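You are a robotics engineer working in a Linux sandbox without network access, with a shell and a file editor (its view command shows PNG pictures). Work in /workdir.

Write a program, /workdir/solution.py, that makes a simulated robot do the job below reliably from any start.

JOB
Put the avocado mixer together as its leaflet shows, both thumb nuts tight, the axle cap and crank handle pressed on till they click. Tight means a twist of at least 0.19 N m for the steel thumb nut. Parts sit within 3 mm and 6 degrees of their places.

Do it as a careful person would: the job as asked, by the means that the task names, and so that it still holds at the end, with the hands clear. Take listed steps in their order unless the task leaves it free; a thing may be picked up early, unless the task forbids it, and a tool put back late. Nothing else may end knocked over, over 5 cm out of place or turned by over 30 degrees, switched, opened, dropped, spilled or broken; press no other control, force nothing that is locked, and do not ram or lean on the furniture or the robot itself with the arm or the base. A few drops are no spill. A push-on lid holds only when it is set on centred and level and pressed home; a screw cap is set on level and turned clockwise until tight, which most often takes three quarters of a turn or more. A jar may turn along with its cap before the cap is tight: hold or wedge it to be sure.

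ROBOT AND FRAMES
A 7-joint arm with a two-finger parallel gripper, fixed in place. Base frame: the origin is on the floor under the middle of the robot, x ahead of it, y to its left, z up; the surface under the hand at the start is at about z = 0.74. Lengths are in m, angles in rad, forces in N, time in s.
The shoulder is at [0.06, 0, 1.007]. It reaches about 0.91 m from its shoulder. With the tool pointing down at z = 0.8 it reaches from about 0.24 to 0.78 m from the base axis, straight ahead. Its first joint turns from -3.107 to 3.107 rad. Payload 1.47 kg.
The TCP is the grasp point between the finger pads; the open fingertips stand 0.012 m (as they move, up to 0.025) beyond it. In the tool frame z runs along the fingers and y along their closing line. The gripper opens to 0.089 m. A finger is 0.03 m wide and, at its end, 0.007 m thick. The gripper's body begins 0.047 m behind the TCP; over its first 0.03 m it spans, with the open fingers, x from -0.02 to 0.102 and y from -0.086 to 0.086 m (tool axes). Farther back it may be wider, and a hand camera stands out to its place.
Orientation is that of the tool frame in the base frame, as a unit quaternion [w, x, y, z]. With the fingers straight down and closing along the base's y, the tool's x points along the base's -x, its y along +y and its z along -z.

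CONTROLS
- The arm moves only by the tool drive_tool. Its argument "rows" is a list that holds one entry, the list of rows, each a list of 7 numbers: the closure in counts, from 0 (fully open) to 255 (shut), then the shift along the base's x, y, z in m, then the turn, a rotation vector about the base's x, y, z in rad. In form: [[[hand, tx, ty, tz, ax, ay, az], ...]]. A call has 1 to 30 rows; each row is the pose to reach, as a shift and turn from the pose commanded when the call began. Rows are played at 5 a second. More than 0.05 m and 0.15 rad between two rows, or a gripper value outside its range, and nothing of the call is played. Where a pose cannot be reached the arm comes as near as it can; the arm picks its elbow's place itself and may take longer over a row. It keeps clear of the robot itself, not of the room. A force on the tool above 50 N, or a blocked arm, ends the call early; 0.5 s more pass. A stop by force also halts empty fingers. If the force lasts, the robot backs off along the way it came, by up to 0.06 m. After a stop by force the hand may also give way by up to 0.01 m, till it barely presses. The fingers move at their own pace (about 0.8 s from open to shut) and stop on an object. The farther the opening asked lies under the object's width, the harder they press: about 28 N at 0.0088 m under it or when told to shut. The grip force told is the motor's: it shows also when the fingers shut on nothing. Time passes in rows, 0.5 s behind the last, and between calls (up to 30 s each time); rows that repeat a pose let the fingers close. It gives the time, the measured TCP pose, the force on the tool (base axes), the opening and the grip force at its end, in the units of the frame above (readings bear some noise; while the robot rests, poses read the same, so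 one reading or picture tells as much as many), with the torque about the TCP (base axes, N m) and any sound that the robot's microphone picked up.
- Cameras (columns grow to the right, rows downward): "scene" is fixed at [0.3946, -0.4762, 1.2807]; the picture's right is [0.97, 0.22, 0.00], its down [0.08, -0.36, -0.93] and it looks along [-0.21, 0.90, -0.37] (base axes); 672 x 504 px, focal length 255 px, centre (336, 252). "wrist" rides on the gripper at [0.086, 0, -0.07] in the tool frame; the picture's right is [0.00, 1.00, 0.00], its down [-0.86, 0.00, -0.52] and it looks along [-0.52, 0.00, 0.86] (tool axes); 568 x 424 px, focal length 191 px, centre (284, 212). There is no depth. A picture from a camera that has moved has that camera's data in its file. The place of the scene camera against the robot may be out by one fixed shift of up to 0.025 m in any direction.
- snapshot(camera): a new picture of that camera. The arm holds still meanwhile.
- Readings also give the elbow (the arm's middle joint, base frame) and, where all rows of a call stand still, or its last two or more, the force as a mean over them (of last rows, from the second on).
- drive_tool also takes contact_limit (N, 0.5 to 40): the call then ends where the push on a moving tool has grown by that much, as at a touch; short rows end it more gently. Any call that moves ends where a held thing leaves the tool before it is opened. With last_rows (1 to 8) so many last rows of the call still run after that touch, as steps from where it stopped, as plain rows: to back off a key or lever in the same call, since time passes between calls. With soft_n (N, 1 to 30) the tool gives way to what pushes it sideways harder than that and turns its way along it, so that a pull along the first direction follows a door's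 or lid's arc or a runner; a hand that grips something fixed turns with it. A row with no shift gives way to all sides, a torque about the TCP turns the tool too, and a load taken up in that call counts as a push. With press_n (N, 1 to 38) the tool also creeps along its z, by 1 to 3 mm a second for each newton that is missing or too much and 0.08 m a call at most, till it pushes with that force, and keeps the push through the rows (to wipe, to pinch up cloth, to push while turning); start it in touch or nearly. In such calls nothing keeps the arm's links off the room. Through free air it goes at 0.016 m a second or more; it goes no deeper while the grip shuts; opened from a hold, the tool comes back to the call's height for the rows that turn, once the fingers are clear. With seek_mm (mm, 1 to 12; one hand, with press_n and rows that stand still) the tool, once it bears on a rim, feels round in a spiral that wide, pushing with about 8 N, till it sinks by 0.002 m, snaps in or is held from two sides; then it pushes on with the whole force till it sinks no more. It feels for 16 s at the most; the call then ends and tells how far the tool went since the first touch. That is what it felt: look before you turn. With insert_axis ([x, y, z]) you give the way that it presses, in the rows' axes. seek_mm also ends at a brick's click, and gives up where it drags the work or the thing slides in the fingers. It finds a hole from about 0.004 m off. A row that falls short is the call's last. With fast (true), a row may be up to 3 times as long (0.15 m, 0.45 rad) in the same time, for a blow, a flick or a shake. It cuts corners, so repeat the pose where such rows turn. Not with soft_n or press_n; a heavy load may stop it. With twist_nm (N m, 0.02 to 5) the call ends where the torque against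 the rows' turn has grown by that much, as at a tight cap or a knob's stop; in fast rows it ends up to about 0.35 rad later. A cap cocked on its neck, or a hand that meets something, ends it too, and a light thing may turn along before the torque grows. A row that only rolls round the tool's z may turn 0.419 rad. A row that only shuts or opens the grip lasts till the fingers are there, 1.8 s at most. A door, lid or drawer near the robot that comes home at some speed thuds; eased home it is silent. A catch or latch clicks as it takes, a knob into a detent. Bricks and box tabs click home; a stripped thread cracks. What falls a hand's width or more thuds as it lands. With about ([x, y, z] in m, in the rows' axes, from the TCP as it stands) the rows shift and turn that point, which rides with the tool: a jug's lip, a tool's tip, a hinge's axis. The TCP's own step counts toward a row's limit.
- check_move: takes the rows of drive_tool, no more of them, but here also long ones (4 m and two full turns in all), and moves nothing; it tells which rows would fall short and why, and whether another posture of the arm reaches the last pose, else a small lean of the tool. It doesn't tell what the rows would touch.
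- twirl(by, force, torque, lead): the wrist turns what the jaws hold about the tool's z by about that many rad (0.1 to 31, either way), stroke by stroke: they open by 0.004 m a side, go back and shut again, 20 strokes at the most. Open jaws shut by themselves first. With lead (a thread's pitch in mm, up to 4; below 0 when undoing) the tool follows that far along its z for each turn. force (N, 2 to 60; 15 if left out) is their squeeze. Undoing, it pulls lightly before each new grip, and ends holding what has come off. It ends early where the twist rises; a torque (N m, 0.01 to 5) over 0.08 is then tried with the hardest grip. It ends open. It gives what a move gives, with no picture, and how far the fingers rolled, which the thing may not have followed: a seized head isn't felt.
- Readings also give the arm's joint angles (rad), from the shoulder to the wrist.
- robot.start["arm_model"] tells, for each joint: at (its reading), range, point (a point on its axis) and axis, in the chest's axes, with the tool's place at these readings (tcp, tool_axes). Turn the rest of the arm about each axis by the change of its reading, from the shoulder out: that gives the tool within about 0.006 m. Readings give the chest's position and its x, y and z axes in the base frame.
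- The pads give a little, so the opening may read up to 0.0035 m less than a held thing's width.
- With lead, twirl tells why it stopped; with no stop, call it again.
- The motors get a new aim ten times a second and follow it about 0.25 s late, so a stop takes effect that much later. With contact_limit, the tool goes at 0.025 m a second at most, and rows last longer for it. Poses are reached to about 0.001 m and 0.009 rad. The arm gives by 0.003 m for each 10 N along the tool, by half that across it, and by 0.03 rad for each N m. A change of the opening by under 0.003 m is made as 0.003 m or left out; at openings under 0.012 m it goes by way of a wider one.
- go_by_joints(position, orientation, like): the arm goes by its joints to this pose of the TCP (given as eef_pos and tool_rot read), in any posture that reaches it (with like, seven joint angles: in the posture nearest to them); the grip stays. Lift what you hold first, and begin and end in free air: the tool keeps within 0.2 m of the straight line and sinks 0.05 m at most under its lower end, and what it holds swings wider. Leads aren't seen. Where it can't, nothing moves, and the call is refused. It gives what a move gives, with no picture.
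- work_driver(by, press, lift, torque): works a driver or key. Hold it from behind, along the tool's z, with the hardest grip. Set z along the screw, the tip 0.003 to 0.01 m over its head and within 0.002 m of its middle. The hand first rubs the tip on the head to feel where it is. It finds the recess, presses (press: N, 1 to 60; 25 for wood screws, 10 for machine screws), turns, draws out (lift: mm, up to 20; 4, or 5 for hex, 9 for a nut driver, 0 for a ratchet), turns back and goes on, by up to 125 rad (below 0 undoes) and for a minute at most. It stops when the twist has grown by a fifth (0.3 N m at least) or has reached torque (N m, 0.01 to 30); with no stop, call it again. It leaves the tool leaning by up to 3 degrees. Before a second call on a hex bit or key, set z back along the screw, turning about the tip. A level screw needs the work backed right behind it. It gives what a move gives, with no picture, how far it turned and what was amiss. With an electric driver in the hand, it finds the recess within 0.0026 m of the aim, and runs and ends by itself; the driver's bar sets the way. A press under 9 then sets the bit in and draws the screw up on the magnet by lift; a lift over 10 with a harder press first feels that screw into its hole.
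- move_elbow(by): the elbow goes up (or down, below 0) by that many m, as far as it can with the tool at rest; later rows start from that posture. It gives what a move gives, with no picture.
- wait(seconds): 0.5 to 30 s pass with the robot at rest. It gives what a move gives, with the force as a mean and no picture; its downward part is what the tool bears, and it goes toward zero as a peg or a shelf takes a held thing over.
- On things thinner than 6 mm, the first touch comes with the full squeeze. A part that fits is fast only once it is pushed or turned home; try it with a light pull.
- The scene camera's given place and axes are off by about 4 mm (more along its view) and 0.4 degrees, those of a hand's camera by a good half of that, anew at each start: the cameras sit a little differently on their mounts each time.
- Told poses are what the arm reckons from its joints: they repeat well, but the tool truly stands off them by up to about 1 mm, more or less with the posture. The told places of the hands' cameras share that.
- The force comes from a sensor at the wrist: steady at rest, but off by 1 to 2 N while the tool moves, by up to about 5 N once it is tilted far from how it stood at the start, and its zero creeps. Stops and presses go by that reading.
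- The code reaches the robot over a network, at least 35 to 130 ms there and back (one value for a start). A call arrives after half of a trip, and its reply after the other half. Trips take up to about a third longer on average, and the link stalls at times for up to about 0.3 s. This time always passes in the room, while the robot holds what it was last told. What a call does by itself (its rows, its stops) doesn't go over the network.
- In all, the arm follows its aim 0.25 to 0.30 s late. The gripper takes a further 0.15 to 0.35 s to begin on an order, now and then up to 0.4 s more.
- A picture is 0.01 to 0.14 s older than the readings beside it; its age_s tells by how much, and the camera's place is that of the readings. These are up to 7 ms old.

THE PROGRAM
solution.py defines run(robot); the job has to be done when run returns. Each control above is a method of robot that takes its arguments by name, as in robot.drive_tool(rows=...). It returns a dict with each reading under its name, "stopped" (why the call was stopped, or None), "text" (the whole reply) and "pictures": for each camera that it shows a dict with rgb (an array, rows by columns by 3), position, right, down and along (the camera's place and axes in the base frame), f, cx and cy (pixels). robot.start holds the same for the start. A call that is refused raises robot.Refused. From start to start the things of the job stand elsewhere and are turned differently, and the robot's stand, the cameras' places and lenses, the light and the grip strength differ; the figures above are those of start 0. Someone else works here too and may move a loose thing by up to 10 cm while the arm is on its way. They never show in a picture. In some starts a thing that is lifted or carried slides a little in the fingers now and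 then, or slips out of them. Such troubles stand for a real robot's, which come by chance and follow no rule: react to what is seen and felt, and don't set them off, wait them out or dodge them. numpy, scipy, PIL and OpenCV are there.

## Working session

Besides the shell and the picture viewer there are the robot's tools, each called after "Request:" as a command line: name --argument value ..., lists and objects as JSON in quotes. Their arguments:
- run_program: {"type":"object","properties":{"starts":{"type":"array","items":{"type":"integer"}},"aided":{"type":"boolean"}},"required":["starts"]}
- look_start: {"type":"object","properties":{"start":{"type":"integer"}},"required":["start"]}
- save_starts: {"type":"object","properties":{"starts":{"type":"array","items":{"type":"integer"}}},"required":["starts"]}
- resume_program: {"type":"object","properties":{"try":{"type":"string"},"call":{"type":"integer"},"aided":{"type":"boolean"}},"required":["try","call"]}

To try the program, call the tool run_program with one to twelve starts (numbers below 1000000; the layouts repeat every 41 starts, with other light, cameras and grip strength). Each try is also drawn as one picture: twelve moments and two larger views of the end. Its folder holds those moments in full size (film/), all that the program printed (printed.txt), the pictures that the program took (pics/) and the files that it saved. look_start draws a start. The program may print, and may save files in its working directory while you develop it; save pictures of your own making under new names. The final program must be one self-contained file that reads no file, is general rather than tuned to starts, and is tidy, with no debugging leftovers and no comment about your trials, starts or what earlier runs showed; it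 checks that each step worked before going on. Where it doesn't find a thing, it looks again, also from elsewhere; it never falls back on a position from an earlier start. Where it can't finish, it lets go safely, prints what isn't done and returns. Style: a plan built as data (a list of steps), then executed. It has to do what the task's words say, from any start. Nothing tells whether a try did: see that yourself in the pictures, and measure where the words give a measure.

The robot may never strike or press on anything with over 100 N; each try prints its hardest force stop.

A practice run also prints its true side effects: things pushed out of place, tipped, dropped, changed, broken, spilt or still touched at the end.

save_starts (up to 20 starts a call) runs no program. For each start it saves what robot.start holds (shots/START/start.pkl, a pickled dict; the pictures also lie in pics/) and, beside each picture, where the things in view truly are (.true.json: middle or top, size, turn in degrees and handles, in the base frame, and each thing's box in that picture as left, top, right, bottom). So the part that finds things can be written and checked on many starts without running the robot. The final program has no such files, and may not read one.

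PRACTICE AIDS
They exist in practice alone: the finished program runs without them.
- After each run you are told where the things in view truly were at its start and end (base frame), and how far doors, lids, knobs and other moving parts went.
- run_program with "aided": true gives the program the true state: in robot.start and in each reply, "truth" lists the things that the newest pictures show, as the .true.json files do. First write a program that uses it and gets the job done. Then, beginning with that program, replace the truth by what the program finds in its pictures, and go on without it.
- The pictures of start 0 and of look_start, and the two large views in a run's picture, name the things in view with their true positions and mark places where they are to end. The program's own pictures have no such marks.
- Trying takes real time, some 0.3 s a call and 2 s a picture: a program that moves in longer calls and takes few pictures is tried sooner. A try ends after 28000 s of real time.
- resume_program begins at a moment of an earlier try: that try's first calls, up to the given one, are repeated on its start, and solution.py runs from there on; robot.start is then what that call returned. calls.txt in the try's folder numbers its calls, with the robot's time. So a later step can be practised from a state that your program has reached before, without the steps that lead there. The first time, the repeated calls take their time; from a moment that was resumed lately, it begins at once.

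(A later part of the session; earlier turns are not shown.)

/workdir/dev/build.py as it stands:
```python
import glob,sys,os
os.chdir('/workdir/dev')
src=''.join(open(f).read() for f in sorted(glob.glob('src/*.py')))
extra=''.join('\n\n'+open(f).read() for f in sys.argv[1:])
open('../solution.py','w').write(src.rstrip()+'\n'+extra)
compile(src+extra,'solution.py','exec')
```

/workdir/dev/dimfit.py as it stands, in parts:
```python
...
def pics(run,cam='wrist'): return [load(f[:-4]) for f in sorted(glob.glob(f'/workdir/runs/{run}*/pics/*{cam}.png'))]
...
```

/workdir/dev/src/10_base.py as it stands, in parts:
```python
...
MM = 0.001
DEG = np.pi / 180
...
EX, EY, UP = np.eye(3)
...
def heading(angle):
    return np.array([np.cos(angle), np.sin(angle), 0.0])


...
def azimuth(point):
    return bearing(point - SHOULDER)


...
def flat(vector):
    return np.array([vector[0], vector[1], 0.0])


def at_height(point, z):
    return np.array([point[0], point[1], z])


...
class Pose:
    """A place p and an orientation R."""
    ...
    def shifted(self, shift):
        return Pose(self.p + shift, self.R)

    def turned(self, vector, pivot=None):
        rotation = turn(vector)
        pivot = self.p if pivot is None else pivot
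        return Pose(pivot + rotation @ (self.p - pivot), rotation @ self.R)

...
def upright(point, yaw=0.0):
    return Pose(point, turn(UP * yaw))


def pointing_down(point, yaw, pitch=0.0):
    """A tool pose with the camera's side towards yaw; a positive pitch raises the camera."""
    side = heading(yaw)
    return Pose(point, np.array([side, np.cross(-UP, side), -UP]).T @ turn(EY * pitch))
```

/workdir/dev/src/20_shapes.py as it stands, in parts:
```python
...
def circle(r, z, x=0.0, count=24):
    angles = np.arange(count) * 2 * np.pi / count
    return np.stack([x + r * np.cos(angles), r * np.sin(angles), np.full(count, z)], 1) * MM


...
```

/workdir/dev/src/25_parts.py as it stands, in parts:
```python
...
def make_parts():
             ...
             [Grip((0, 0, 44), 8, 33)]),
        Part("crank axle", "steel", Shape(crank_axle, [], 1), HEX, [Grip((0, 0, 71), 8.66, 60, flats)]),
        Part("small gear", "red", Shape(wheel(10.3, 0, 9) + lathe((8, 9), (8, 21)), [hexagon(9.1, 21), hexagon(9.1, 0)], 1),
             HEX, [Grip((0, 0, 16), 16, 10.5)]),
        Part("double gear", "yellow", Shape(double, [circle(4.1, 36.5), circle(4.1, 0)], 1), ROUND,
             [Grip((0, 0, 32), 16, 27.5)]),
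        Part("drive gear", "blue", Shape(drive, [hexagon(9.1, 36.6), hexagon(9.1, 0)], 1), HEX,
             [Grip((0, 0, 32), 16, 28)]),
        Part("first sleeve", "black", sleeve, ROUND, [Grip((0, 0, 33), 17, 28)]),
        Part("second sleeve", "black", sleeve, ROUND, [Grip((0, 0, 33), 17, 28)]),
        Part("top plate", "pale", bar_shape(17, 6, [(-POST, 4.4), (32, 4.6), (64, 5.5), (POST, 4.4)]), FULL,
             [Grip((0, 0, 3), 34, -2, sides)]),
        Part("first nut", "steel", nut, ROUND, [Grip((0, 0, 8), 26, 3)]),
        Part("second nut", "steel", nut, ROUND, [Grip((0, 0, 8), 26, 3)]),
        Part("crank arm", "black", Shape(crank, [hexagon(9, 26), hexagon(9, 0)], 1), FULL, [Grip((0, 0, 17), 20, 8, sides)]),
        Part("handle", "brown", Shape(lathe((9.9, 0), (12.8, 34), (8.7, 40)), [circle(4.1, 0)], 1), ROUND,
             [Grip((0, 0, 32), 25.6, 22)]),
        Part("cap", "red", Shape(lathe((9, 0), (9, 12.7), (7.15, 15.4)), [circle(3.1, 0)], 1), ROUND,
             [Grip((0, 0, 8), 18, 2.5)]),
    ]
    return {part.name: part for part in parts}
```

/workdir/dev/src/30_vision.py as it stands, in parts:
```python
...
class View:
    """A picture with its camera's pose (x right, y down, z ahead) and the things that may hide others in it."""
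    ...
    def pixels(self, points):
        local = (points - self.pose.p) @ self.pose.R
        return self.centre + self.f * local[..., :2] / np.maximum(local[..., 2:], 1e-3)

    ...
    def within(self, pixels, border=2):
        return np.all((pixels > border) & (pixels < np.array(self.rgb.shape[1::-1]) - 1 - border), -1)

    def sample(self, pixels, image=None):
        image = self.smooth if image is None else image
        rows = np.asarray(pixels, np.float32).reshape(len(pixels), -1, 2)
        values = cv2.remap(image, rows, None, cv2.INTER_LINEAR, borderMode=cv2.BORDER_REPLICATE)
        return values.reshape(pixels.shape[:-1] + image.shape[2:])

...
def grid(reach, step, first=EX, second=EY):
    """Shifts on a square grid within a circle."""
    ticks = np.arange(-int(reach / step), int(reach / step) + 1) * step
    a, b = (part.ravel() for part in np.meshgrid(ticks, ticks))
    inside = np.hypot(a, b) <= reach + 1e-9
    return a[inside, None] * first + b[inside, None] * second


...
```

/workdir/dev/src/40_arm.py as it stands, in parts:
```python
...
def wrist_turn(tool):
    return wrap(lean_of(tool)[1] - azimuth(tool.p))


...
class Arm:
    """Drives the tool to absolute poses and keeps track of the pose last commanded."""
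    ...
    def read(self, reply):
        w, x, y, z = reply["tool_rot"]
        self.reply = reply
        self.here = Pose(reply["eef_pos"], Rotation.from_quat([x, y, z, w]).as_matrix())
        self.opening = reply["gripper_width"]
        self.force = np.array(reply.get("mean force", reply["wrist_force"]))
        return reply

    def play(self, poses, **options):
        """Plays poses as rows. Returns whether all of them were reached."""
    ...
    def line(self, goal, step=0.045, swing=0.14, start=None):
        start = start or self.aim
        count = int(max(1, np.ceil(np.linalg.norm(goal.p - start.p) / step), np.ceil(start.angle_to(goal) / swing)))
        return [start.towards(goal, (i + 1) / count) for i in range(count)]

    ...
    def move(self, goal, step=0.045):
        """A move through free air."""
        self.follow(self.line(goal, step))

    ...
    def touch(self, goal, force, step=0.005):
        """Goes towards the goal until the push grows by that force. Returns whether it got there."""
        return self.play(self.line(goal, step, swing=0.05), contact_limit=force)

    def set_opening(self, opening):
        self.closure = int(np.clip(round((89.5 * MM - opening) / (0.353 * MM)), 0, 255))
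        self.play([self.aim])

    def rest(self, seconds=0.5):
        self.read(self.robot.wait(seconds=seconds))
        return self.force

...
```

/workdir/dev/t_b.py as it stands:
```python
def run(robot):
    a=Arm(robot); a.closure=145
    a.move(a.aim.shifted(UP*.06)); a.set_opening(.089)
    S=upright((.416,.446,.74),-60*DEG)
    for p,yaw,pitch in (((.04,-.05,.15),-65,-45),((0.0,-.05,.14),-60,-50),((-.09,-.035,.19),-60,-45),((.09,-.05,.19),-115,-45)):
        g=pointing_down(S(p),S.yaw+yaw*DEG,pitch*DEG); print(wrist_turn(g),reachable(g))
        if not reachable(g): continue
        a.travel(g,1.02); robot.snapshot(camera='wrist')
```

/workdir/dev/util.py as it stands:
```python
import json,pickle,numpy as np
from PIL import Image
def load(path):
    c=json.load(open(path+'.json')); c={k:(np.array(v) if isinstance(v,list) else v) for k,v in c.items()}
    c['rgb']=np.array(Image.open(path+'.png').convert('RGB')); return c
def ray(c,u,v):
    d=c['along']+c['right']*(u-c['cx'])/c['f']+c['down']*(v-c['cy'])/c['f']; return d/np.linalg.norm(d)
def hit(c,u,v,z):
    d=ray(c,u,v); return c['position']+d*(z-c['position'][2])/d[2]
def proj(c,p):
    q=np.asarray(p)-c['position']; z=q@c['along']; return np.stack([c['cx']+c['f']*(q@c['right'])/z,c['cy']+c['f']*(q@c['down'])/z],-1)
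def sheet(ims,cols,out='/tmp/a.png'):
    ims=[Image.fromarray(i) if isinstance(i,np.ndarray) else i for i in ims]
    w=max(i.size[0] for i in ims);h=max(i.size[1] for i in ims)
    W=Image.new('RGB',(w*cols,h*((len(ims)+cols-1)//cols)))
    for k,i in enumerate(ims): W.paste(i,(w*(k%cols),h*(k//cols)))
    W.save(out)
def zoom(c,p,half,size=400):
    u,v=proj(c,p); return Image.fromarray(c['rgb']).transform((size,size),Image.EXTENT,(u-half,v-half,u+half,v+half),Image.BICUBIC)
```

Request:
resume_program --try "012_start0" --call 294

```text
start 0: the program ran to its end; ended at 675 s after 5 calls; force stops 0; side effects: none; picture: runs/013_start0/film.png
truly, at the start (base frame, m): mixer stand middle [0.415, 0.445, 0.831], turned -59.0 degrees; mixer bowl middle [0.3, 0.689, 0.778], turned 84.0 degrees; splash guard middle [0.546, 0.288, 0.751], turned -46.0 degrees; mashing paddle middle [0.108, 0.57, 0.82], turned -39.0 degrees; gear deck middle [0.331, 0.338, 0.761], turned -46.0 degrees; top plate middle [0.277, 0.287, 0.758], turned -46.0 degrees; short axle middle [0.444, 0.193, 0.772], turned -69.0 degrees; crank axle middle [0.462, 0.149, 0.791], turned -69.0 degrees; brass bushing middle [0.477, 0.007, 0.749], turned -86.0 degrees; double gear middle [0.164, 0.292, 0.758], turned -137.0 degrees; drive gear middle [0.352, 0.108, 0.758], turned 41.0 degrees; spacer sleeve middle [0.452, 0.055, 0.759], turned -12.0 degrees; spacer sleeve middle [0.568, 0.172, 0.759], turned 130.0 degrees; crank arm middle [-0.043, 0.499, 0.755], turned -127.0 degrees; steel thumb nut middle [0.667, 0.169, 0.747], turned -121.0 degrees; steel thumb nut middle [0.549, 0.071, 0.747], turned -136.0 degrees
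truly, at the end (base frame, m): mixer stand middle [0.416, 0.446, 0.831], turned -60.0 degrees; mixer bowl middle [0.415, 0.446, 0.788], turned -169.0 degrees; splash guard middle [0.416, 0.446, 0.831], turned -31.0 degrees; mashing paddle middle [0.415, 0.446, 0.824], turned -61.0 degrees; gear deck middle [0.416, 0.447, 0.858], turned -60.0 degrees; top plate middle [0.416, 0.446, 0.905], turned -61.0 degrees; crank axle middle [0.448, 0.391, 0.899], turned -29.0 degrees; brass bushing middle [0.416, 0.446, 0.866], turned -11.0 degrees; small gear middle [0.416, 0.446, 0.885], turned 179.0 degrees; double gear middle [0.432, 0.418, 0.882], turned -90.0 degrees; drive gear middle [0.448, 0.391, 0.882], turned 91.0 degrees; spacer sleeve middle [0.465, 0.359, 0.883], turned 62.0 degrees; crank arm middle [-0.043, 0.499, 0.755], turned -127.0 degrees; steel thumb nut middle [0.667, 0.169, 0.747], turned -121.0 degrees; axle cap middle [0.249, 0.202, 0.747], turned -19.0 degrees; crank handle middle [0.613, 0.09, 0.752], turned -12.0 degrees
-3.041547454560841 False
-3.0263449904488833 False
3.124084329658343 False
2.4643510729758358 True
```

```bash
cd /workdir/dev; ls ../runs/013_start0/pics | tail -4; sed -i 's/for p,yaw,pitch in .*/for p,yaw,pitch in (((.02,-.05,.145),-110,-48),((-.07,-.035,.185),-105,-45),((-.02,-.05,.145),-35,-48)):/' t_b.py; python build.py t_b.py
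```

```text
347_wrist.json
347_wrist.png
```

Request:
resume_program --try "012_start0" --call 294

```text
start 0: the program crashed; ended at 691 s after 9 calls; force stops 1, the hardest at 55 N; side effects: mixer bridge is still touched; picture: runs/014_start0/film.png
truly, at the start (base frame, m): mixer stand middle [0.415, 0.445, 0.831], turned -59.0 degrees; mixer bowl middle [0.3, 0.689, 0.778], turned 84.0 degrees; splash guard middle [0.546, 0.288, 0.751], turned -46.0 degrees; mashing paddle middle [0.108, 0.57, 0.82], turned -39.0 degrees; gear deck middle [0.331, 0.338, 0.761], turned -46.0 degrees; top plate middle [0.277, 0.287, 0.758], turned -46.0 degrees; short axle middle [0.444, 0.193, 0.772], turned -69.0 degrees; crank axle middle [0.462, 0.149, 0.791], turned -69.0 degrees; brass bushing middle [0.477, 0.007, 0.749], turned -86.0 degrees; double gear middle [0.164, 0.292, 0.758], turned -137.0 degrees; drive gear middle [0.352, 0.108, 0.758], turned 41.0 degrees; spacer sleeve middle [0.452, 0.055, 0.759], turned -12.0 degrees; spacer sleeve middle [0.568, 0.172, 0.759], turned 130.0 degrees; crank arm middle [-0.043, 0.499, 0.755], turned -127.0 degrees; steel thumb nut middle [0.667, 0.169, 0.747], turned -121.0 degrees; steel thumb nut middle [0.549, 0.071, 0.747], turned -136.0 degrees
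truly, at the end (base frame, m): mixer stand middle [0.416, 0.446, 0.831], turned -60.0 degrees; mixer bowl middle [0.415, 0.446, 0.788], turned -169.0 degrees; splash guard middle [0.415, 0.446, 0.831], turned -31.0 degrees; mashing paddle middle [0.416, 0.446, 0.824], turned -62.0 degrees; gear deck middle [0.416, 0.447, 0.858], turned -60.0 degrees; top plate middle [0.416, 0.446, 0.905], turned -60.0 degrees; short axle middle [0.432, 0.419, 0.88], turned -117.0 degrees; crank axle middle [0.448, 0.391, 0.899], turned -30.0 degrees; brass bushing middle [0.416, 0.447, 0.866], turned -11.0 degrees; small gear middle [0.416, 0.446, 0.885], turned 179.0 degrees; double gear middle [0.432, 0.418, 0.882], turned -87.0 degrees; drive gear middle [0.448, 0.391, 0.882], turned 90.0 degrees; spacer sleeve middle [0.465, 0.359, 0.883], turned 63.0 degrees; spacer sleeve middle [0.367, 0.533, 0.883], turned 174.0 degrees; crank arm middle [-0.043, 0.499, 0.755], turned -127.0 degrees; steel thumb nut middle [0.667, 0.169, 0.747], turned -121.0 degrees
2.4197002191764447 True
2.3688195978604885 True
-2.6244781371059 True
Traceback (most recent call last):
  File "solution.py", line 713, in run
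    a.travel(g,1.02); robot.snapshot(camera='wrist')
    ~~~~~~~~^^^^^^^^
  File "solution.py", line 604, in travel
    self.follow(poses + self.rise(goal, end)[-2::-1] + [goal])
    ~~~~~~~~~~~^^^^^^^^^^^^^^^^^^^^^^^^^^^^^^^^^^^^^^^^^^^^^^^
  File "solution.py", line 595, in follow
    raise Trouble(f"the arm did not get there ({self.reply['stopped'] or 'out of reach'})")
<run_path>.Trouble: the arm did not get there (stopped in row 26: the force on the tool passed its limit at 55 N (the readings are from after the stop); the commanded pose is now the measured one)
```

```bash
cd /workdir/dev; cat > t1.py <<'E'
from dimfit import *
C=pics('014')[-2:]
def z(c,p,h):
    im=np.array(zoom(c,p,h,900)).astype(float); return (255*(im/255)**.7).astype(np.uint8)
S=upright((.416,.446,.74),-60*DEG)
sheet([z(C[0],S((0.03,0,.145)),85),z(C[1],S((-.1,0,.175)),60)],2)
E
python t1.py
```

```text
(no output)
```

View /tmp/a.png

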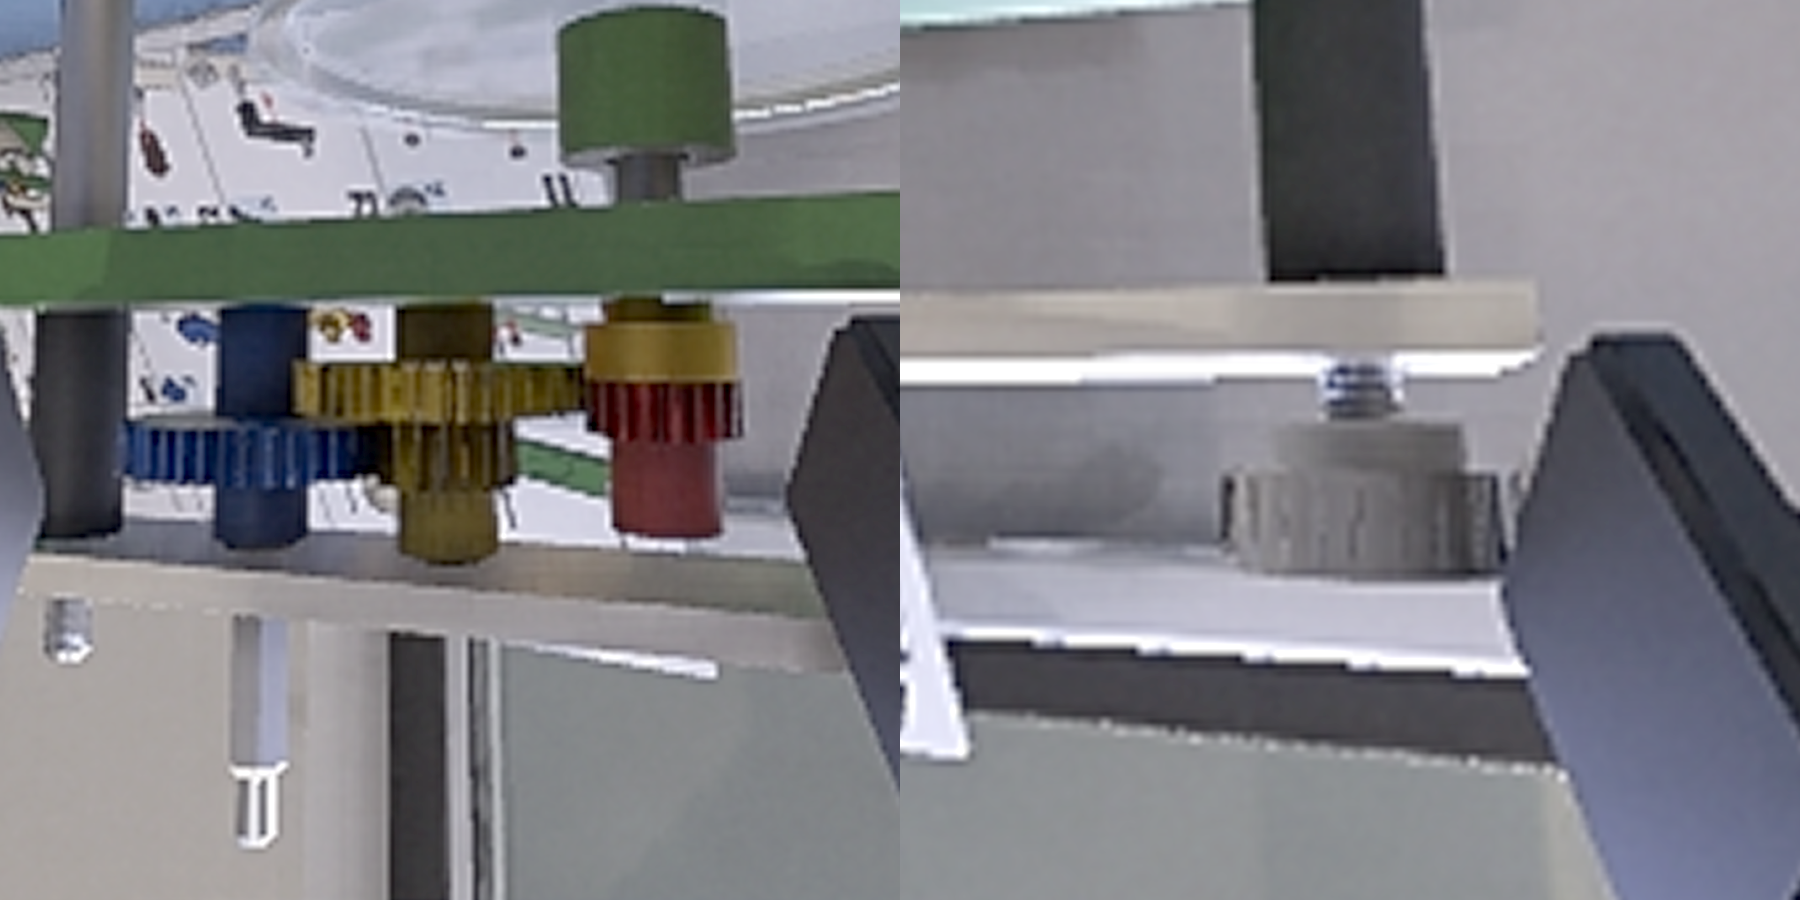

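```bash
cd /workdir/dev
cat > t_b.py <<'E'
def f3(v): return '['+' '.join('%.2f'%x for x in v)+']'
def run(robot):
    a=Arm(robot); a.closure=255; z0=a.here.p[2]
    def log(tag): print(tag,'t=%.0f'%a.reply['time_s'],'dz=%.2f'%((a.here.p[2]-z0)/MM),'yaw %.1f'%(wrist_turn(a.here)/DEG),'F',f3(a.force),a.reply['ft_torque'],'w=%.1f'%(a.opening/MM),str(a.reply['stopped'])[:50],{k:v for k,v in a.reply.items() if 'sound' in k or 'hear' in k})
    a.aim=pointing_down(a.here.p,a.here.yaw)
    if robot.start['time_s']<300:
        a.move(a.aim.shifted(UP*.001)); a.set_opening(.029); a.move(a.aim.shifted(UP*.014)); a.set_opening(.0135); log('set')
        a.touch(a.aim.shifted(-UP*.02),5); log('touch'); base=a.aim
        for n in (10,15,20,25,30,35):
            a.play([a.aim]*5,press_n=n); log(n); a.aim=Pose(at_height(base.p,a.aim.p[2]),base.R)
        a.move(a.aim.shifted(UP*.03))
    else:
        a.closure=153; c=a.aim.p.copy(); az=azimuth(c); last=wrist_turn(a.aim)
        for k in range(9):
            a.play([pointing_down(c,az+y) for y in np.linspace(last,2.3,14)[1:]]); a.set_opening(0); log('shut')
            c+=flat(a.force)/6700
            ok=a.play([pointing_down(c-UP*.00115*(2.3-y)/6.28,az+y) for y in np.linspace(2.3,-2.3,14)[1:]],twist_nm=.1); log('turn'); last=wrist_turn(a.aim)
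            if not ok: break
            a.set_opening(.033)
        for k in range(8):
            a.play([a.aim.turned(-UP*.05*min(i,3)) for i in range(1,6)]); log('tight')
        print(a.reply['text'])
        a.set_opening(.033); a.rest(); log('open')
        a.read(robot.twirl(by=1.5,force=60,lead=1.2,torque=.3)); print(a.reply['text']); a.aim=a.here; a.move(a.aim.shifted(UP*.03))
E
python build.py t_b.py
```

```text
(no output)
```

Request:
resume_program --try "012_start0" --call 294

```text
start 0: the program ran to its end; ended at 757 s after 39 calls; force stops 0; side effects: none; picture: runs/015_start0/film.png
truly, at the start (base frame, m): mixer stand middle [0.415, 0.445, 0.831], turned -59.0 degrees; mixer bowl middle [0.3, 0.689, 0.778], turned 84.0 degrees; splash guard middle [0.546, 0.288, 0.751], turned -46.0 degrees; mashing paddle middle [0.108, 0.57, 0.82], turned -39.0 degrees; gear deck middle [0.331, 0.338, 0.761], turned -46.0 degrees; top plate middle [0.277, 0.287, 0.758], turned -46.0 degrees; short axle middle [0.444, 0.193, 0.772], turned -69.0 degrees; crank axle middle [0.462, 0.149, 0.791], turned -69.0 degrees; brass bushing middle [0.477, 0.007, 0.749], turned -86.0 degrees; double gear middle [0.164, 0.292, 0.758], turned -137.0 degrees; drive gear middle [0.352, 0.108, 0.758], turned 41.0 degrees; spacer sleeve middle [0.452, 0.055, 0.759], turned -12.0 degrees; spacer sleeve middle [0.568, 0.172, 0.759], turned 130.0 degrees; crank arm middle [-0.043, 0.499, 0.755], turned -127.0 degrees; steel thumb nut middle [0.667, 0.169, 0.747], turned -121.0 degrees; steel thumb nut middle [0.549, 0.071, 0.747], turned -136.0 degrees
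truly, at the end (base frame, m): mixer stand middle [0.416, 0.446, 0.831], turned -60.0 degrees; mixer bowl middle [0.415, 0.446, 0.788], turned -169.0 degrees; splash guard middle [0.416, 0.446, 0.831], turned -31.0 degrees; gear deck middle [0.416, 0.447, 0.858], turned -60.0 degrees; top plate middle [0.416, 0.446, 0.905], turned -61.0 degrees; double gear middle [0.432, 0.418, 0.882], turned -90.0 degrees; drive gear middle [0.448, 0.391, 0.882], turned 91.0 degrees; spacer sleeve middle [0.465, 0.359, 0.883], turned 62.0 degrees; spacer sleeve middle [0.366, 0.533, 0.883], turned 174.0 degrees; crank arm middle [-0.043, 0.499, 0.755], turned -127.0 degrees; steel thumb nut middle [0.667, 0.169, 0.747], turned -121.0 degrees; steel thumb nut middle [0.366, 0.533, 0.914], turned -106.0 degrees; axle cap middle [0.249, 0.202, 0.747], turned -19.0 degrees; crank handle middle [0.613, 0.09, 0.752], turned -12.0 degrees; plate rest middle [0.303, 0.312, 0.747], turned -46.0 degrees; peg board middle [0.117, 0.527, 0.754], turned -39.0 degrees
.02, 0.01] w=25.7 None {}
shut t=698 dz=0.40 yaw 132.0 F [0.16 -0.35 0.86] [-0.06, 0.03, -0.01] w=25.1 None {}
turn t=702 dz=-0.40 yaw -131.7 F [0.00 0.80 0.60] [-0.1, -0.04, -0.04] w=25.1 None {}
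shut t=708 dz=0.00 yaw 131.8 F [-0.08 -0.18 0.53] [-0.05, 0.02, 0.0] w=25.1 None {}
turn t=711 dz=-0.80 yaw -132.0 F [0.10 -2.20 0.40] [-0.07, -0.06, -0.02] w=25.1 None {}
shut t=717 dz=-0.10 yaw 131.8 F [0.00 0.39 -0.04] [-0.02, -0.01, 0.0] w=25.7 None {}
turn t=720 dz=-1.10 yaw -131.8 F [0.30 -2.50 0.60] [-0.01, -0.01, 0.04] w=25.7 None {}
shut t=726 dz=0.00 yaw 131.8 F [0.16 0.35 0.65] [-0.03, 0.08, 0.01] w=25.9 None {}
turn t=726 dz=0.00 yaw 114.8 F [-0.30 -0.50 0.50] [-0.03, -0.07, -0.05] w=25.1 stopped in row 3: the torque grew by the amount as {}
tight t=728 dz=0.00 yaw 106.3 F [-0.06 0.58 0.68] [-0.06, 0.02, 0.1] w=25.1 None {}
tight t=730 dz=-0.10 yaw 98.0 F [-0.05 0.54 0.70] [-0.04, 0.06, 0.15] w=25.1 None {}
tight t=731 dz=-0.10 yaw 89.7 F [-1.10 1.25 0.25] [-0.1, 0.13, 0.26] w=25.1 None {}
tight t=733 dz=-0.20 yaw 80.8 F [-0.09 0.13 0.64] [0.06, -0.09, 0.15] w=25.7 None {}
tight t=734 dz=-0.20 yaw 72.4 F [-0.02 0.69 0.68] [-0.18, 0.09, 0.15] w=25.9 None {}
tight t=736 dz=-0.20 yaw 63.2 F [-0.30 0.08 0.77] [-0.2, 0.09, 0.01] w=25.7 None {}
tight t=738 dz=-0.20 yaw 55.2 F [0.36 0.58 0.63] [0.02, -0.01, 0.35] w=25.7 None {}
tight t=739 dz=-0.20 yaw 46.5 F [0.23 0.31 0.80] [0.01, -0.17, 0.15] w=25.9 None {}
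time_s: 739.2
eef_pos: [0.3664, 0.533, 0.9351]
tool_rot: [-0.003, 0.598, 0.802, 0.001]
wrist_force: [0.3, 0.8, 0.9]
mean force: [0.23, 0.31, 0.8]
ft_torque: [0.01, -0.17, 0.15]
gripper_width: 0.0259
gripper_force: 27.9
joint angles: [1.323, 0.548, -0.372, 1.422, 0.208, 1.208, -0.934]
elbow: [0.126, 0.1839, 1.232]
joints allow a turn about the tool's z of: [4.363, -2.269]
chest position: [-0.0, -0.0, 1.0072]
chest axes: [[1.0, 0.0, 0.0], [0.0, 1.0, 0.0], [0.0, 0.0, 1.0]]
open t=741 dz=-0.20 yaw 46.0 F [0.09 0.33 0.70] [-0.06, 0.03, -0.02] w=32.7 None {}
time_s: 755.6
eef_pos: [0.3664, 0.5331, 0.935]
tool_rot: [-0.001, 0.741, 0.672, 0.002]
wrist_force: [0.4, 0.2, 0.3]
mean force: [0.33, 0.2, 0.43]
ft_torque: [-0.03, 0.06, -0.01]
gripper_width: 0.0397
gripper_force: 0.0
joint angles: [1.353, 0.553, -0.41, 1.422, 0.227, 1.208, -0.555]
elbow: [0.123, 0.1861, 1.231]
chest position: [-0.0, -0.0, 1.0072]
chest axes: [[1.0, 0.0, 0.0], [0.0, 1.0, 0.0], [0.0, 0.0, 1.0]]
fingers rolled: 0.297
strokes: 2
stopped: the twist at the wrist rose to the torque asked for
```

Request:
resume_program --try "010_start0" --call 106

```text
start 0: the program crashed; ended at 255 s after 12 calls; force stops 0; side effects: none; picture: runs/016_start0/film.png
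truly, at the start (base frame, m): mixer stand middle [0.415, 0.445, 0.831], turned -59.0 degrees; mixer bowl middle [0.3, 0.689, 0.778], turned 84.0 degrees; splash guard middle [0.546, 0.288, 0.751], turned -46.0 degrees; mashing paddle middle [0.108, 0.57, 0.82], turned -39.0 degrees; gear deck middle [0.331, 0.338, 0.761], turned -46.0 degrees; top plate middle [0.277, 0.287, 0.758], turned -46.0 degrees; short axle middle [0.444, 0.193, 0.772], turned -69.0 degrees; crank axle middle [0.462, 0.149, 0.791], turned -69.0 degrees; brass bushing middle [0.477, 0.007, 0.749], turned -86.0 degrees; double gear middle [0.164, 0.292, 0.758], turned -137.0 degrees; drive gear middle [0.352, 0.108, 0.758], turned 41.0 degrees; spacer sleeve middle [0.452, 0.055, 0.759], turned -12.0 degrees; spacer sleeve middle [0.568, 0.172, 0.759], turned 130.0 degrees; crank arm middle [-0.043, 0.499, 0.755], turned -127.0 degrees; steel thumb nut middle [0.667, 0.169, 0.747], turned -121.0 degrees; steel thumb nut middle [0.549, 0.071, 0.747], turned -136.0 degrees
truly, at the end (base frame, m): mixer stand middle [0.415, 0.445, 0.831], turned -59.0 degrees; mixer bowl middle [0.414, 0.444, 0.788], turned -167.0 degrees; splash guard middle [0.415, 0.445, 0.831], turned -30.0 degrees; mashing paddle middle [0.414, 0.444, 0.824], turned -65.0 degrees; gear deck middle [0.414, 0.444, 0.858], turned -59.0 degrees; top plate middle [0.277, 0.287, 0.758], turned -46.0 degrees; short axle middle [0.444, 0.193, 0.772], turned -69.0 degrees; crank axle middle [0.462, 0.149, 0.791], turned -69.0 degrees; brass bushing middle [0.415, 0.444, 0.863], turned -10.0 degrees; small gear middle [0.175, 0.646, 0.75], turned 175.0 degrees; double gear middle [0.164, 0.292, 0.758], turned -137.0 degrees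; drive gear middle [0.352, 0.108, 0.758], turned 41.0 degrees; spacer sleeve middle [0.452, 0.055, 0.759], turned -12.0 degrees; spacer sleeve middle [0.568, 0.172, 0.759], turned 130.0 degrees; crank arm middle [-0.043, 0.499, 0.755], turned -127.0 degrees; steel thumb nut middle [0.667, 0.169, 0.747], turned -121.0 degrees
set t=243 dz=8.30 yaw -5.6 F [0.28 0.14 0.29] [-0.03, 0.02, -0.01] w=14.0 None {}
touch t=244 dz=6.90 yaw -5.6 F [0.20 -0.10 0.50] [-0.01, 0.06, -0.01] w=14.0 stopped in row 2: the force on the tool changed by {}
10 t=246 dz=6.80 yaw -5.6 F [-2.49 -3.03 8.88] [-0.07, 0.1, 0.0] w=14.0 None {}
15 t=247 dz=6.70 yaw -5.6 F [-3.48 -3.80 13.92] [-0.18, 0.1, -0.02] w=14.0 None {}
20 t=249 dz=6.10 yaw -5.6 F [-4.56 -4.89 18.67] [-0.2, 0.17, -0.01] w=14.0 None {}
25 t=250 dz=5.70 yaw -5.6 F [-6.81 -7.52 24.21] [-0.31, 0.17, -0.01] w=14.3 None {}
30 t=252 dz=3.20 yaw -5.6 F [-7.98 -9.00 27.66] [-0.27, 0.17, 0.0] w=14.3 None {}
35 t=254 dz=3.00 yaw -5.5 F [-8.74 -9.86 33.78] [-0.29, 0.2, -0.01] w=14.9 None {}
Traceback (most recent call last):
  File "solution.py", line 716, in run
    a.move(a.aim.shifted(UP*.03))
    ~~~~~~^^^^^^^^^^^^^^^^^^^^^^^
  File "solution.py", line 590, in move
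    self.follow(self.line(goal, step))
    ~~~~~~~~~~~^^^^^^^^^^^^^^^^^^^^^^^
  File "solution.py", line 595, in follow
    raise Trouble(f"the arm did not get there ({self.reply['stopped'] or 'out of reach'})")
<run_path>.Trouble: the arm did not get there (stopped in row 1: the held thing left the tool; the commanded pose is now the measured one)
```

```bash
cd /workdir/dev; head -8 ../runs/015_start0/printed.txt; tail -16 ../runs/015_start0/calls.txt | tr '\n' ';'; cat > t_b.py <<'E'
def f3(v): return '['+' '.join('%.2f'%x for x in v)+']'
def run(robot):
    a=Arm(robot); a.closure=255; z0=a.here.p[2]
    def nut():
        T=robot.snapshot(camera='wrist')['truth']
        return [(t['yaw'],t['centre'][2]) for t in T if 'nut' in t['name'] and t['centre'][2]>.85]
    def log(tag,n=4):
        tz=[a.reply['ft_torque'][2]]
        for i in range(n): a.rest(); tz.append(a.reply['ft_torque'][2])
        print(tag,'yaw %.1f'%(a.here.yaw/DEG),f3(tz),'w=%.1f'%(a.opening/MM),str(a.reply['stopped'])[:50],nut())
    a.aim=pointing_down(a.here.p,a.here.yaw); log('start')
    for k in range(9):
        a.play([a.aim.turned(-UP*.06*i) for i in range(1,3)]); log('tight')
    a.set_opening(.033); log('open',1)
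    a.read(robot.twirl(by=1.5,force=60,lead=1.2,torque=.3)); print(a.reply['text'][-120:]); log('twirl',1)
    a.read(robot.twirl(by=1.5,force=60,lead=1.2,torque=.6)); print(a.reply['text'][-120:]); log('twirl',1)
E
python build.py t_b.py
```

```text
shut t=668 dz=-0.20 yaw 131.8 F [-0.16 -0.11 0.57] [-0.04, 0.0, -0.01] w=25.7 None {}
turn t=672 dz=-0.90 yaw -131.9 F [0.50 0.40 0.60] [-0.08, -0.03, 0.01] w=25.7 None {}
shut t=678 dz=0.10 yaw 131.9 F [0.09 0.33 0.72] [-0.07, 0.01, -0.01] w=25.9 None {}
turn t=682 dz=-0.90 yaw -132.0 F [0.60 -2.80 1.20] [-0.04, -0.04, 0.01] w=25.9 None {}
shut t=687 dz=0.00 yaw 131.8 F [0.13 -0.18 0.53] [-0.07, 0.0, -0.02] w=25.7 None {}
turn t=692 dz=-0.90 yaw -131.9 F [0.00 -2.60 0.30] [0.0, -0.02, 0.01] w=25.7 None {}
shut t=698 dz=0.40 yaw 132.0 F [0.16 -0.35 0.86] [-0.06, 0.03, -0.01] w=25.1 None {}
turn t=702 dz=-0.40 yaw -131.7 F [0.00 0.80 0.60] [-0.1, -0.04, -0.04] w=25.1 None {}
318 721.0 s drive_tool;319 724.1 s drive_tool;320 725.5 s drive_tool;321 726.5 s drive_tool;322 728.1 s drive_tool;323 729.7 s drive_tool;324 731.3 s drive_tool;325 732.9 s drive_tool;326 734.4 s drive_tool;327 736.0 s drive_tool;328 737.6 s drive_tool;329 739.2 s drive_tool;330 740.4 s drive_tool;331 741.4 s wait;332 755.6 s twirl;333 756.9 s drive_tool;
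```

Request:
resume_program --try "015_start0" --call 321 --aided true

```text
start 0: the program ran to its end; ended at 807 s after 68 calls; force stops 0; side effects: none; picture: runs/017_start0/film.png
truly, at the start (base frame, m): mixer stand middle [0.415, 0.445, 0.831], turned -59.0 degrees; mixer bowl middle [0.3, 0.689, 0.778], turned 84.0 degrees; splash guard middle [0.546, 0.288, 0.751], turned -46.0 degrees; mashing paddle middle [0.108, 0.57, 0.82], turned -39.0 degrees; gear deck middle [0.331, 0.338, 0.761], turned -46.0 degrees; top plate middle [0.277, 0.287, 0.758], turned -46.0 degrees; short axle middle [0.444, 0.193, 0.772], turned -69.0 degrees; crank axle middle [0.462, 0.149, 0.791], turned -69.0 degrees; brass bushing middle [0.477, 0.007, 0.749], turned -86.0 degrees; double gear middle [0.164, 0.292, 0.758], turned -137.0 degrees; drive gear middle [0.352, 0.108, 0.758], turned 41.0 degrees; spacer sleeve middle [0.452, 0.055, 0.759], turned -12.0 degrees; spacer sleeve middle [0.568, 0.172, 0.759], turned 130.0 degrees; crank arm middle [-0.043, 0.499, 0.755], turned -127.0 degrees; steel thumb nut middle [0.667, 0.169, 0.747], turned -121.0 degrees; steel thumb nut middle [0.549, 0.071, 0.747], turned -136.0 degrees
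truly, at the end (base frame, m): mixer stand middle [0.416, 0.446, 0.831], turned -60.0 degrees; mixer bowl middle [0.415, 0.446, 0.788], turned -169.0 degrees; splash guard middle [0.416, 0.446, 0.831], turned -31.0 degrees; mashing paddle middle [0.415, 0.446, 0.824], turned -62.0 degrees; gear deck middle [0.416, 0.447, 0.858], turned -60.0 degrees; top plate middle [0.416, 0.446, 0.905], turned -61.0 degrees; short axle middle [0.432, 0.418, 0.88], turned -119.0 degrees; brass bushing middle [0.416, 0.446, 0.866], turned -11.0 degrees; small gear middle [0.416, 0.446, 0.885], turned 179.0 degrees; double gear middle [0.432, 0.418, 0.882], turned -90.0 degrees; drive gear middle [0.448, 0.391, 0.882], turned 91.0 degrees; spacer sleeve middle [0.465, 0.359, 0.883], turned 62.0 degrees; spacer sleeve middle [0.366, 0.533, 0.883], turned 174.0 degrees; crank arm middle [-0.043, 0.499, 0.755], turned -127.0 degrees; steel thumb nut middle [0.667, 0.169, 0.747], turned -121.0 degrees; steel thumb nut middle [0.366, 0.533, 0.914], turned -108.0 degrees
start yaw 174.8 [-0.05 0.02 0.03 -0.02 -0.02] w=25.1 None [(-82.0, 0.914)]
tight yaw 168.1 [0.10 0.05 -0.08 0.04 -0.04] w=25.1 None [(-89.0, 0.914)]
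tight yaw 161.4 [0.13 0.11 0.06 -0.05 -0.02] w=25.1 None [(-95.0, 0.914)]
tight yaw 154.5 [0.26 0.09 0.07 0.08 0.01] w=25.1 None [(-100.0, 0.914)]
tight yaw 147.8 [0.29 0.12 0.19 0.12 0.10] w=25.1 None [(-104.0, 0.914)]
tight yaw 140.8 [0.31 0.23 0.19 0.08 0.06] w=25.7 None [(-105.0, 0.914)]
tight yaw 133.6 [0.20 0.03 0.07 0.03 -0.02] w=25.9 None [(-106.0, 0.914)]
tight yaw 126.6 [0.11 0.03 -0.03 -0.09 -0.05] w=25.7 None [(-106.0, 0.914)]
tight yaw 119.8 [0.19 0.08 0.04 0.06 -0.01] w=25.1 None [(-106.0, 0.914)]
tight yaw 113.4 [0.34 0.23 0.20 0.15 0.18] w=25.7 None [(-106.0, 0.914)]
open yaw 112.8 [-0.01 -0.01] w=33.5 None [(-106.0, 0.914)]
.0, 0.0], [0.0, 0.0, 1.0]]
fingers rolled: 0.367
strokes: 2
stopped: the twist at the wrist rose to the torque asked for
twirl yaw 84.6 [-0.01 -0.01] w=38.3 None [(-107.0, 0.914)]
n: [-0.0, -0.0, 1.0072]
chest axes: [[1.0, 0.0, 0.0], [0.0, 1.0, 0.0], [0.0, 0.0, 1.0]]
fingers rolled: 1.501
strokes: 2
twirl yaw -1.5 [-0.02 -0.02] w=38.3 None [(-108.0, 0.914)]
```

```bash
cat /workdir/runs/017*/printed.txt
```

```text
start yaw 174.8 [-0.05 0.02 0.03 -0.02 -0.02] w=25.1 None [(-82.0, 0.914)]
tight yaw 168.1 [0.10 0.05 -0.08 0.04 -0.04] w=25.1 None [(-89.0, 0.914)]
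tight yaw 161.4 [0.13 0.11 0.06 -0.05 -0.02] w=25.1 None [(-95.0, 0.914)]
tight yaw 154.5 [0.26 0.09 0.07 0.08 0.01] w=25.1 None [(-100.0, 0.914)]
tight yaw 147.8 [0.29 0.12 0.19 0.12 0.10] w=25.1 None [(-104.0, 0.914)]
tight yaw 140.8 [0.31 0.23 0.19 0.08 0.06] w=25.7 None [(-105.0, 0.914)]
tight yaw 133.6 [0.20 0.03 0.07 0.03 -0.02] w=25.9 None [(-106.0, 0.914)]
tight yaw 126.6 [0.11 0.03 -0.03 -0.09 -0.05] w=25.7 None [(-106.0, 0.914)]
tight yaw 119.8 [0.19 0.08 0.04 0.06 -0.01] w=25.1 None [(-106.0, 0.914)]
tight yaw 113.4 [0.34 0.23 0.20 0.15 0.18] w=25.7 None [(-106.0, 0.914)]
open yaw 112.8 [-0.01 -0.01] w=33.5 None [(-106.0, 0.914)]
.0, 0.0], [0.0, 0.0, 1.0]]
fingers rolled: 0.367
strokes: 2
stopped: the twist at the wrist rose to the torque asked for
twirl yaw 84.6 [-0.01 -0.01] w=38.3 None [(-107.0, 0.914)]
n: [-0.0, -0.0, 1.0072]
chest axes: [[1.0, 0.0, 0.0], [0.0, 1.0, 0.0], [0.0, 0.0, 1.0]]
fingers rolled: 1.501
strokes: 2
twirl yaw -1.5 [-0.02 -0.02] w=38.3 None [(-108.0, 0.914)]
```

```bash
cd /workdir/dev
cat > t1.py <<'E'
from dimfit import *
import collections
names=collections.OrderedDict()
rows=[]
for s in (1,2,3,4,5,8,11,16):
    T=pickle.load(open(f'../runs/009_start{s}/truth.pkl','rb')); V=[View(p) for p in pics(f'009_start{s}/'[:-1]+'/../009_start%d'%s)] if 0 else [View(load(f[:-4])) for f in sorted(glob.glob(f'../runs/009_start{s}/pics/*wrist.png'))[1:]]
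    if s==1:
        for t in T: print(t['name'],t['size'],t['tilt'],end='; ')
    Z=[]
    for n in ('brass bushing','steel thumb nut','spacer sleeve','axle cap','crank handle','small gear','double gear','drive gear','crank arm','short axle','crank axle','mashing paddle','splash guard'):
        t=[t for t in T if t['name']==n]
        if not t: Z+= [np.zeros((64,64,3),np.uint8)]*2; continue
        p=np.array(t[0]['centre']); vs=sorted([v for v in V if v.within(v.pixels(p),12) and v.pixels(p)[1]<300],key=lambda v:np.linalg.norm(v.pose.p-p))[:2]
        for v in (vs*2)[:2]:
            u=v.pixels(p); h=max(t[0]['size'])*.62*v.f/((p-v.pose.p)@v.pose.R[:,2])+3
            Z.append(np.array(Image.fromarray(v.rgb.astype(np.uint8)).transform((72,72),Image.EXTENT,(u[0]-h,u[1]-h,u[0]+h,u[1]+h),Image.BICUBIC)))
    rows+=Z
sheet(rows,26)
E
python t1.py
```

```text
mixer stand [0.232, 0.12, 0.182] 0; mixer bowl [0.116, 0.116, 0.076] 0; splash guard [0.12, 0.12, 0.023] 0; mashing paddle [0.092, 0.016, 0.14] 0; gear deck [0.228, 0.044, 0.012] 5; top plate [0.228, 0.034, 0.006] 0; short axle [0.008, 0.008, 0.053] 0; crank axle [0.009, 0.01, 0.091] 0; brass bushing [0.022, 0.022, 0.018] 0; small gear [0.019, 0.019, 0.021] 0; double gear [0.043, 0.043, 0.036] 0; drive gear [0.042, 0.043, 0.036] 0; spacer sleeve [0.017, 0.017, 0.038] 0; spacer sleeve [0.017, 0.017, 0.038] 0; crank arm [0.072, 0.02, 0.042] 19; steel thumb nut [0.026, 0.026, 0.013] 0; steel thumb nut [0.026, 0.026, 0.013] 0; 
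```

View /tmp/a.png

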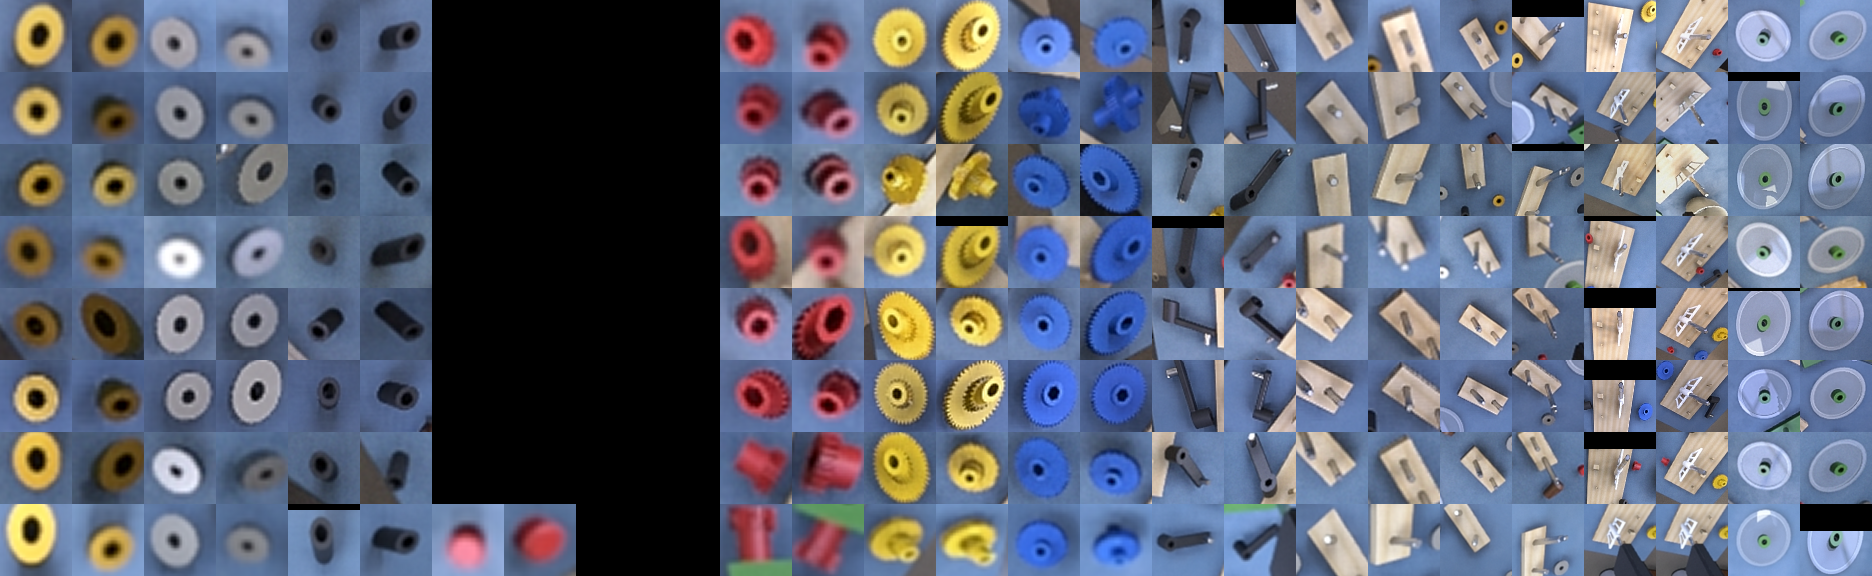

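```bash
cd /workdir/dev; cat > t1.py <<'E'
from dimfit import *
exec(open('src/25_parts.py').read())
import json
P=make_parts()
N={'brass bushing':('bushing',(200,140,0)),'steel thumb nut':('first nut',(255,0,255)),'spacer sleeve':('first sleeve',(0,0,0)),'small gear':('small gear',(255,0,0)),'double gear':('double gear',(240,230,0)),'drive gear':('drive gear',(0,0,255)),'mixer stand':('stand',(0,160,0)),'top plate':('top plate',(0,220,220)),'mixer bowl':('bowl',(150,100,255)),'crank handle':('handle',(120,60,20)),'axle cap':('cap',(255,130,130))}
A=np.full((800,800,3),255,np.uint8); B=A.copy(); rng=np.random.default_rng(0)
def plot(c,col,lt):
    c=c+6; x=np.log(c[:,0]/c[:,1]); y=np.log(c[:,2]/c[:,1]); l=np.log(c.max(1)/lt)
    for a,b,k in zip(x,y,l):
        cv2.circle(A,(int(330+a*250),int(250-b*250)),1,col,-1); cv2.circle(B,(int(400+(a-b)*200),int(250-k*250)),1,col,-1)
for s in (1,2,3,4,5,8,11,16):
    T=pickle.load(open(f'../runs/009_start{s}/truth.pkl','rb')); V=[View(load(f[:-4])) for f in sorted(glob.glob(f'../runs/009_start{s}/pics/*wrist.png'))]
    for v in V:
        c=v.smooth[:300].reshape(-1,3); m=(c[:,2]>1.3*c[:,0])&(c[:,2]>1.1*c[:,1])&(c[:,2]>70)
        if m.sum()<9000: continue
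        lt=np.median(c[m][:,2]); plot(c[m][rng.integers(0,m.sum(),40)],(130,170,220),lt)
        for t in T:
            p=np.array(t['centre'])
            if t['name']=='mashing paddle':
                q=p+np.array([0,0,-.07])+heading((t['yaw']-90)*DEG)*.03+grid(.01,.004); u=v.pixels(q)
                if v.within(u).all() and u[:,1].max()<240: plot(v.sample(u),(210,180,140),lt)
            if t['name'] not in N or t['tilt']>3: continue
            n,col=N[t['name']]; sh=P[n].shape; po=upright(p-UP*sh.height/2,t['yaw']*DEG)
            q=po(circle(*{'stand':(50,14),'top plate':(10,6),'bowl':(40,50),'first nut':(8.5,13),'bushing':(8,18),'first sleeve':(4,25),'small gear':(6,14),'double gear':(15,16),'drive gear':(15,26),'cap':(4,14),'handle':(5,20)}[n],count=8)); u=v.pixels(q)
            if v.within(u).all() and u[:,1].max()<240 and np.linalg.norm(p-v.pose.p)<.45: plot(v.sample(u),col,lt)
for I,(x0,y0,sx) in((A,(330,250,250)),(B,(400,250,200))):
    for k in np.arange(-2,2.1,.5):
        cv2.line(I,(int(x0+k*sx),0),(int(x0+k*sx),800),(200,200,200),1); cv2.line(I,(0,int(y0-k*250)),(800,int(y0-k*250)),(200,200,200),1); cv2.putText(I,str(k),(int(x0+k*sx),12),0,.4,(0,0,0)); cv2.putText(I,str(k),(0,int(y0-k*250)),0,.4,(0,0,0))
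sheet([A,B],2)
E
python t1.py
```

```text
(no output)
```

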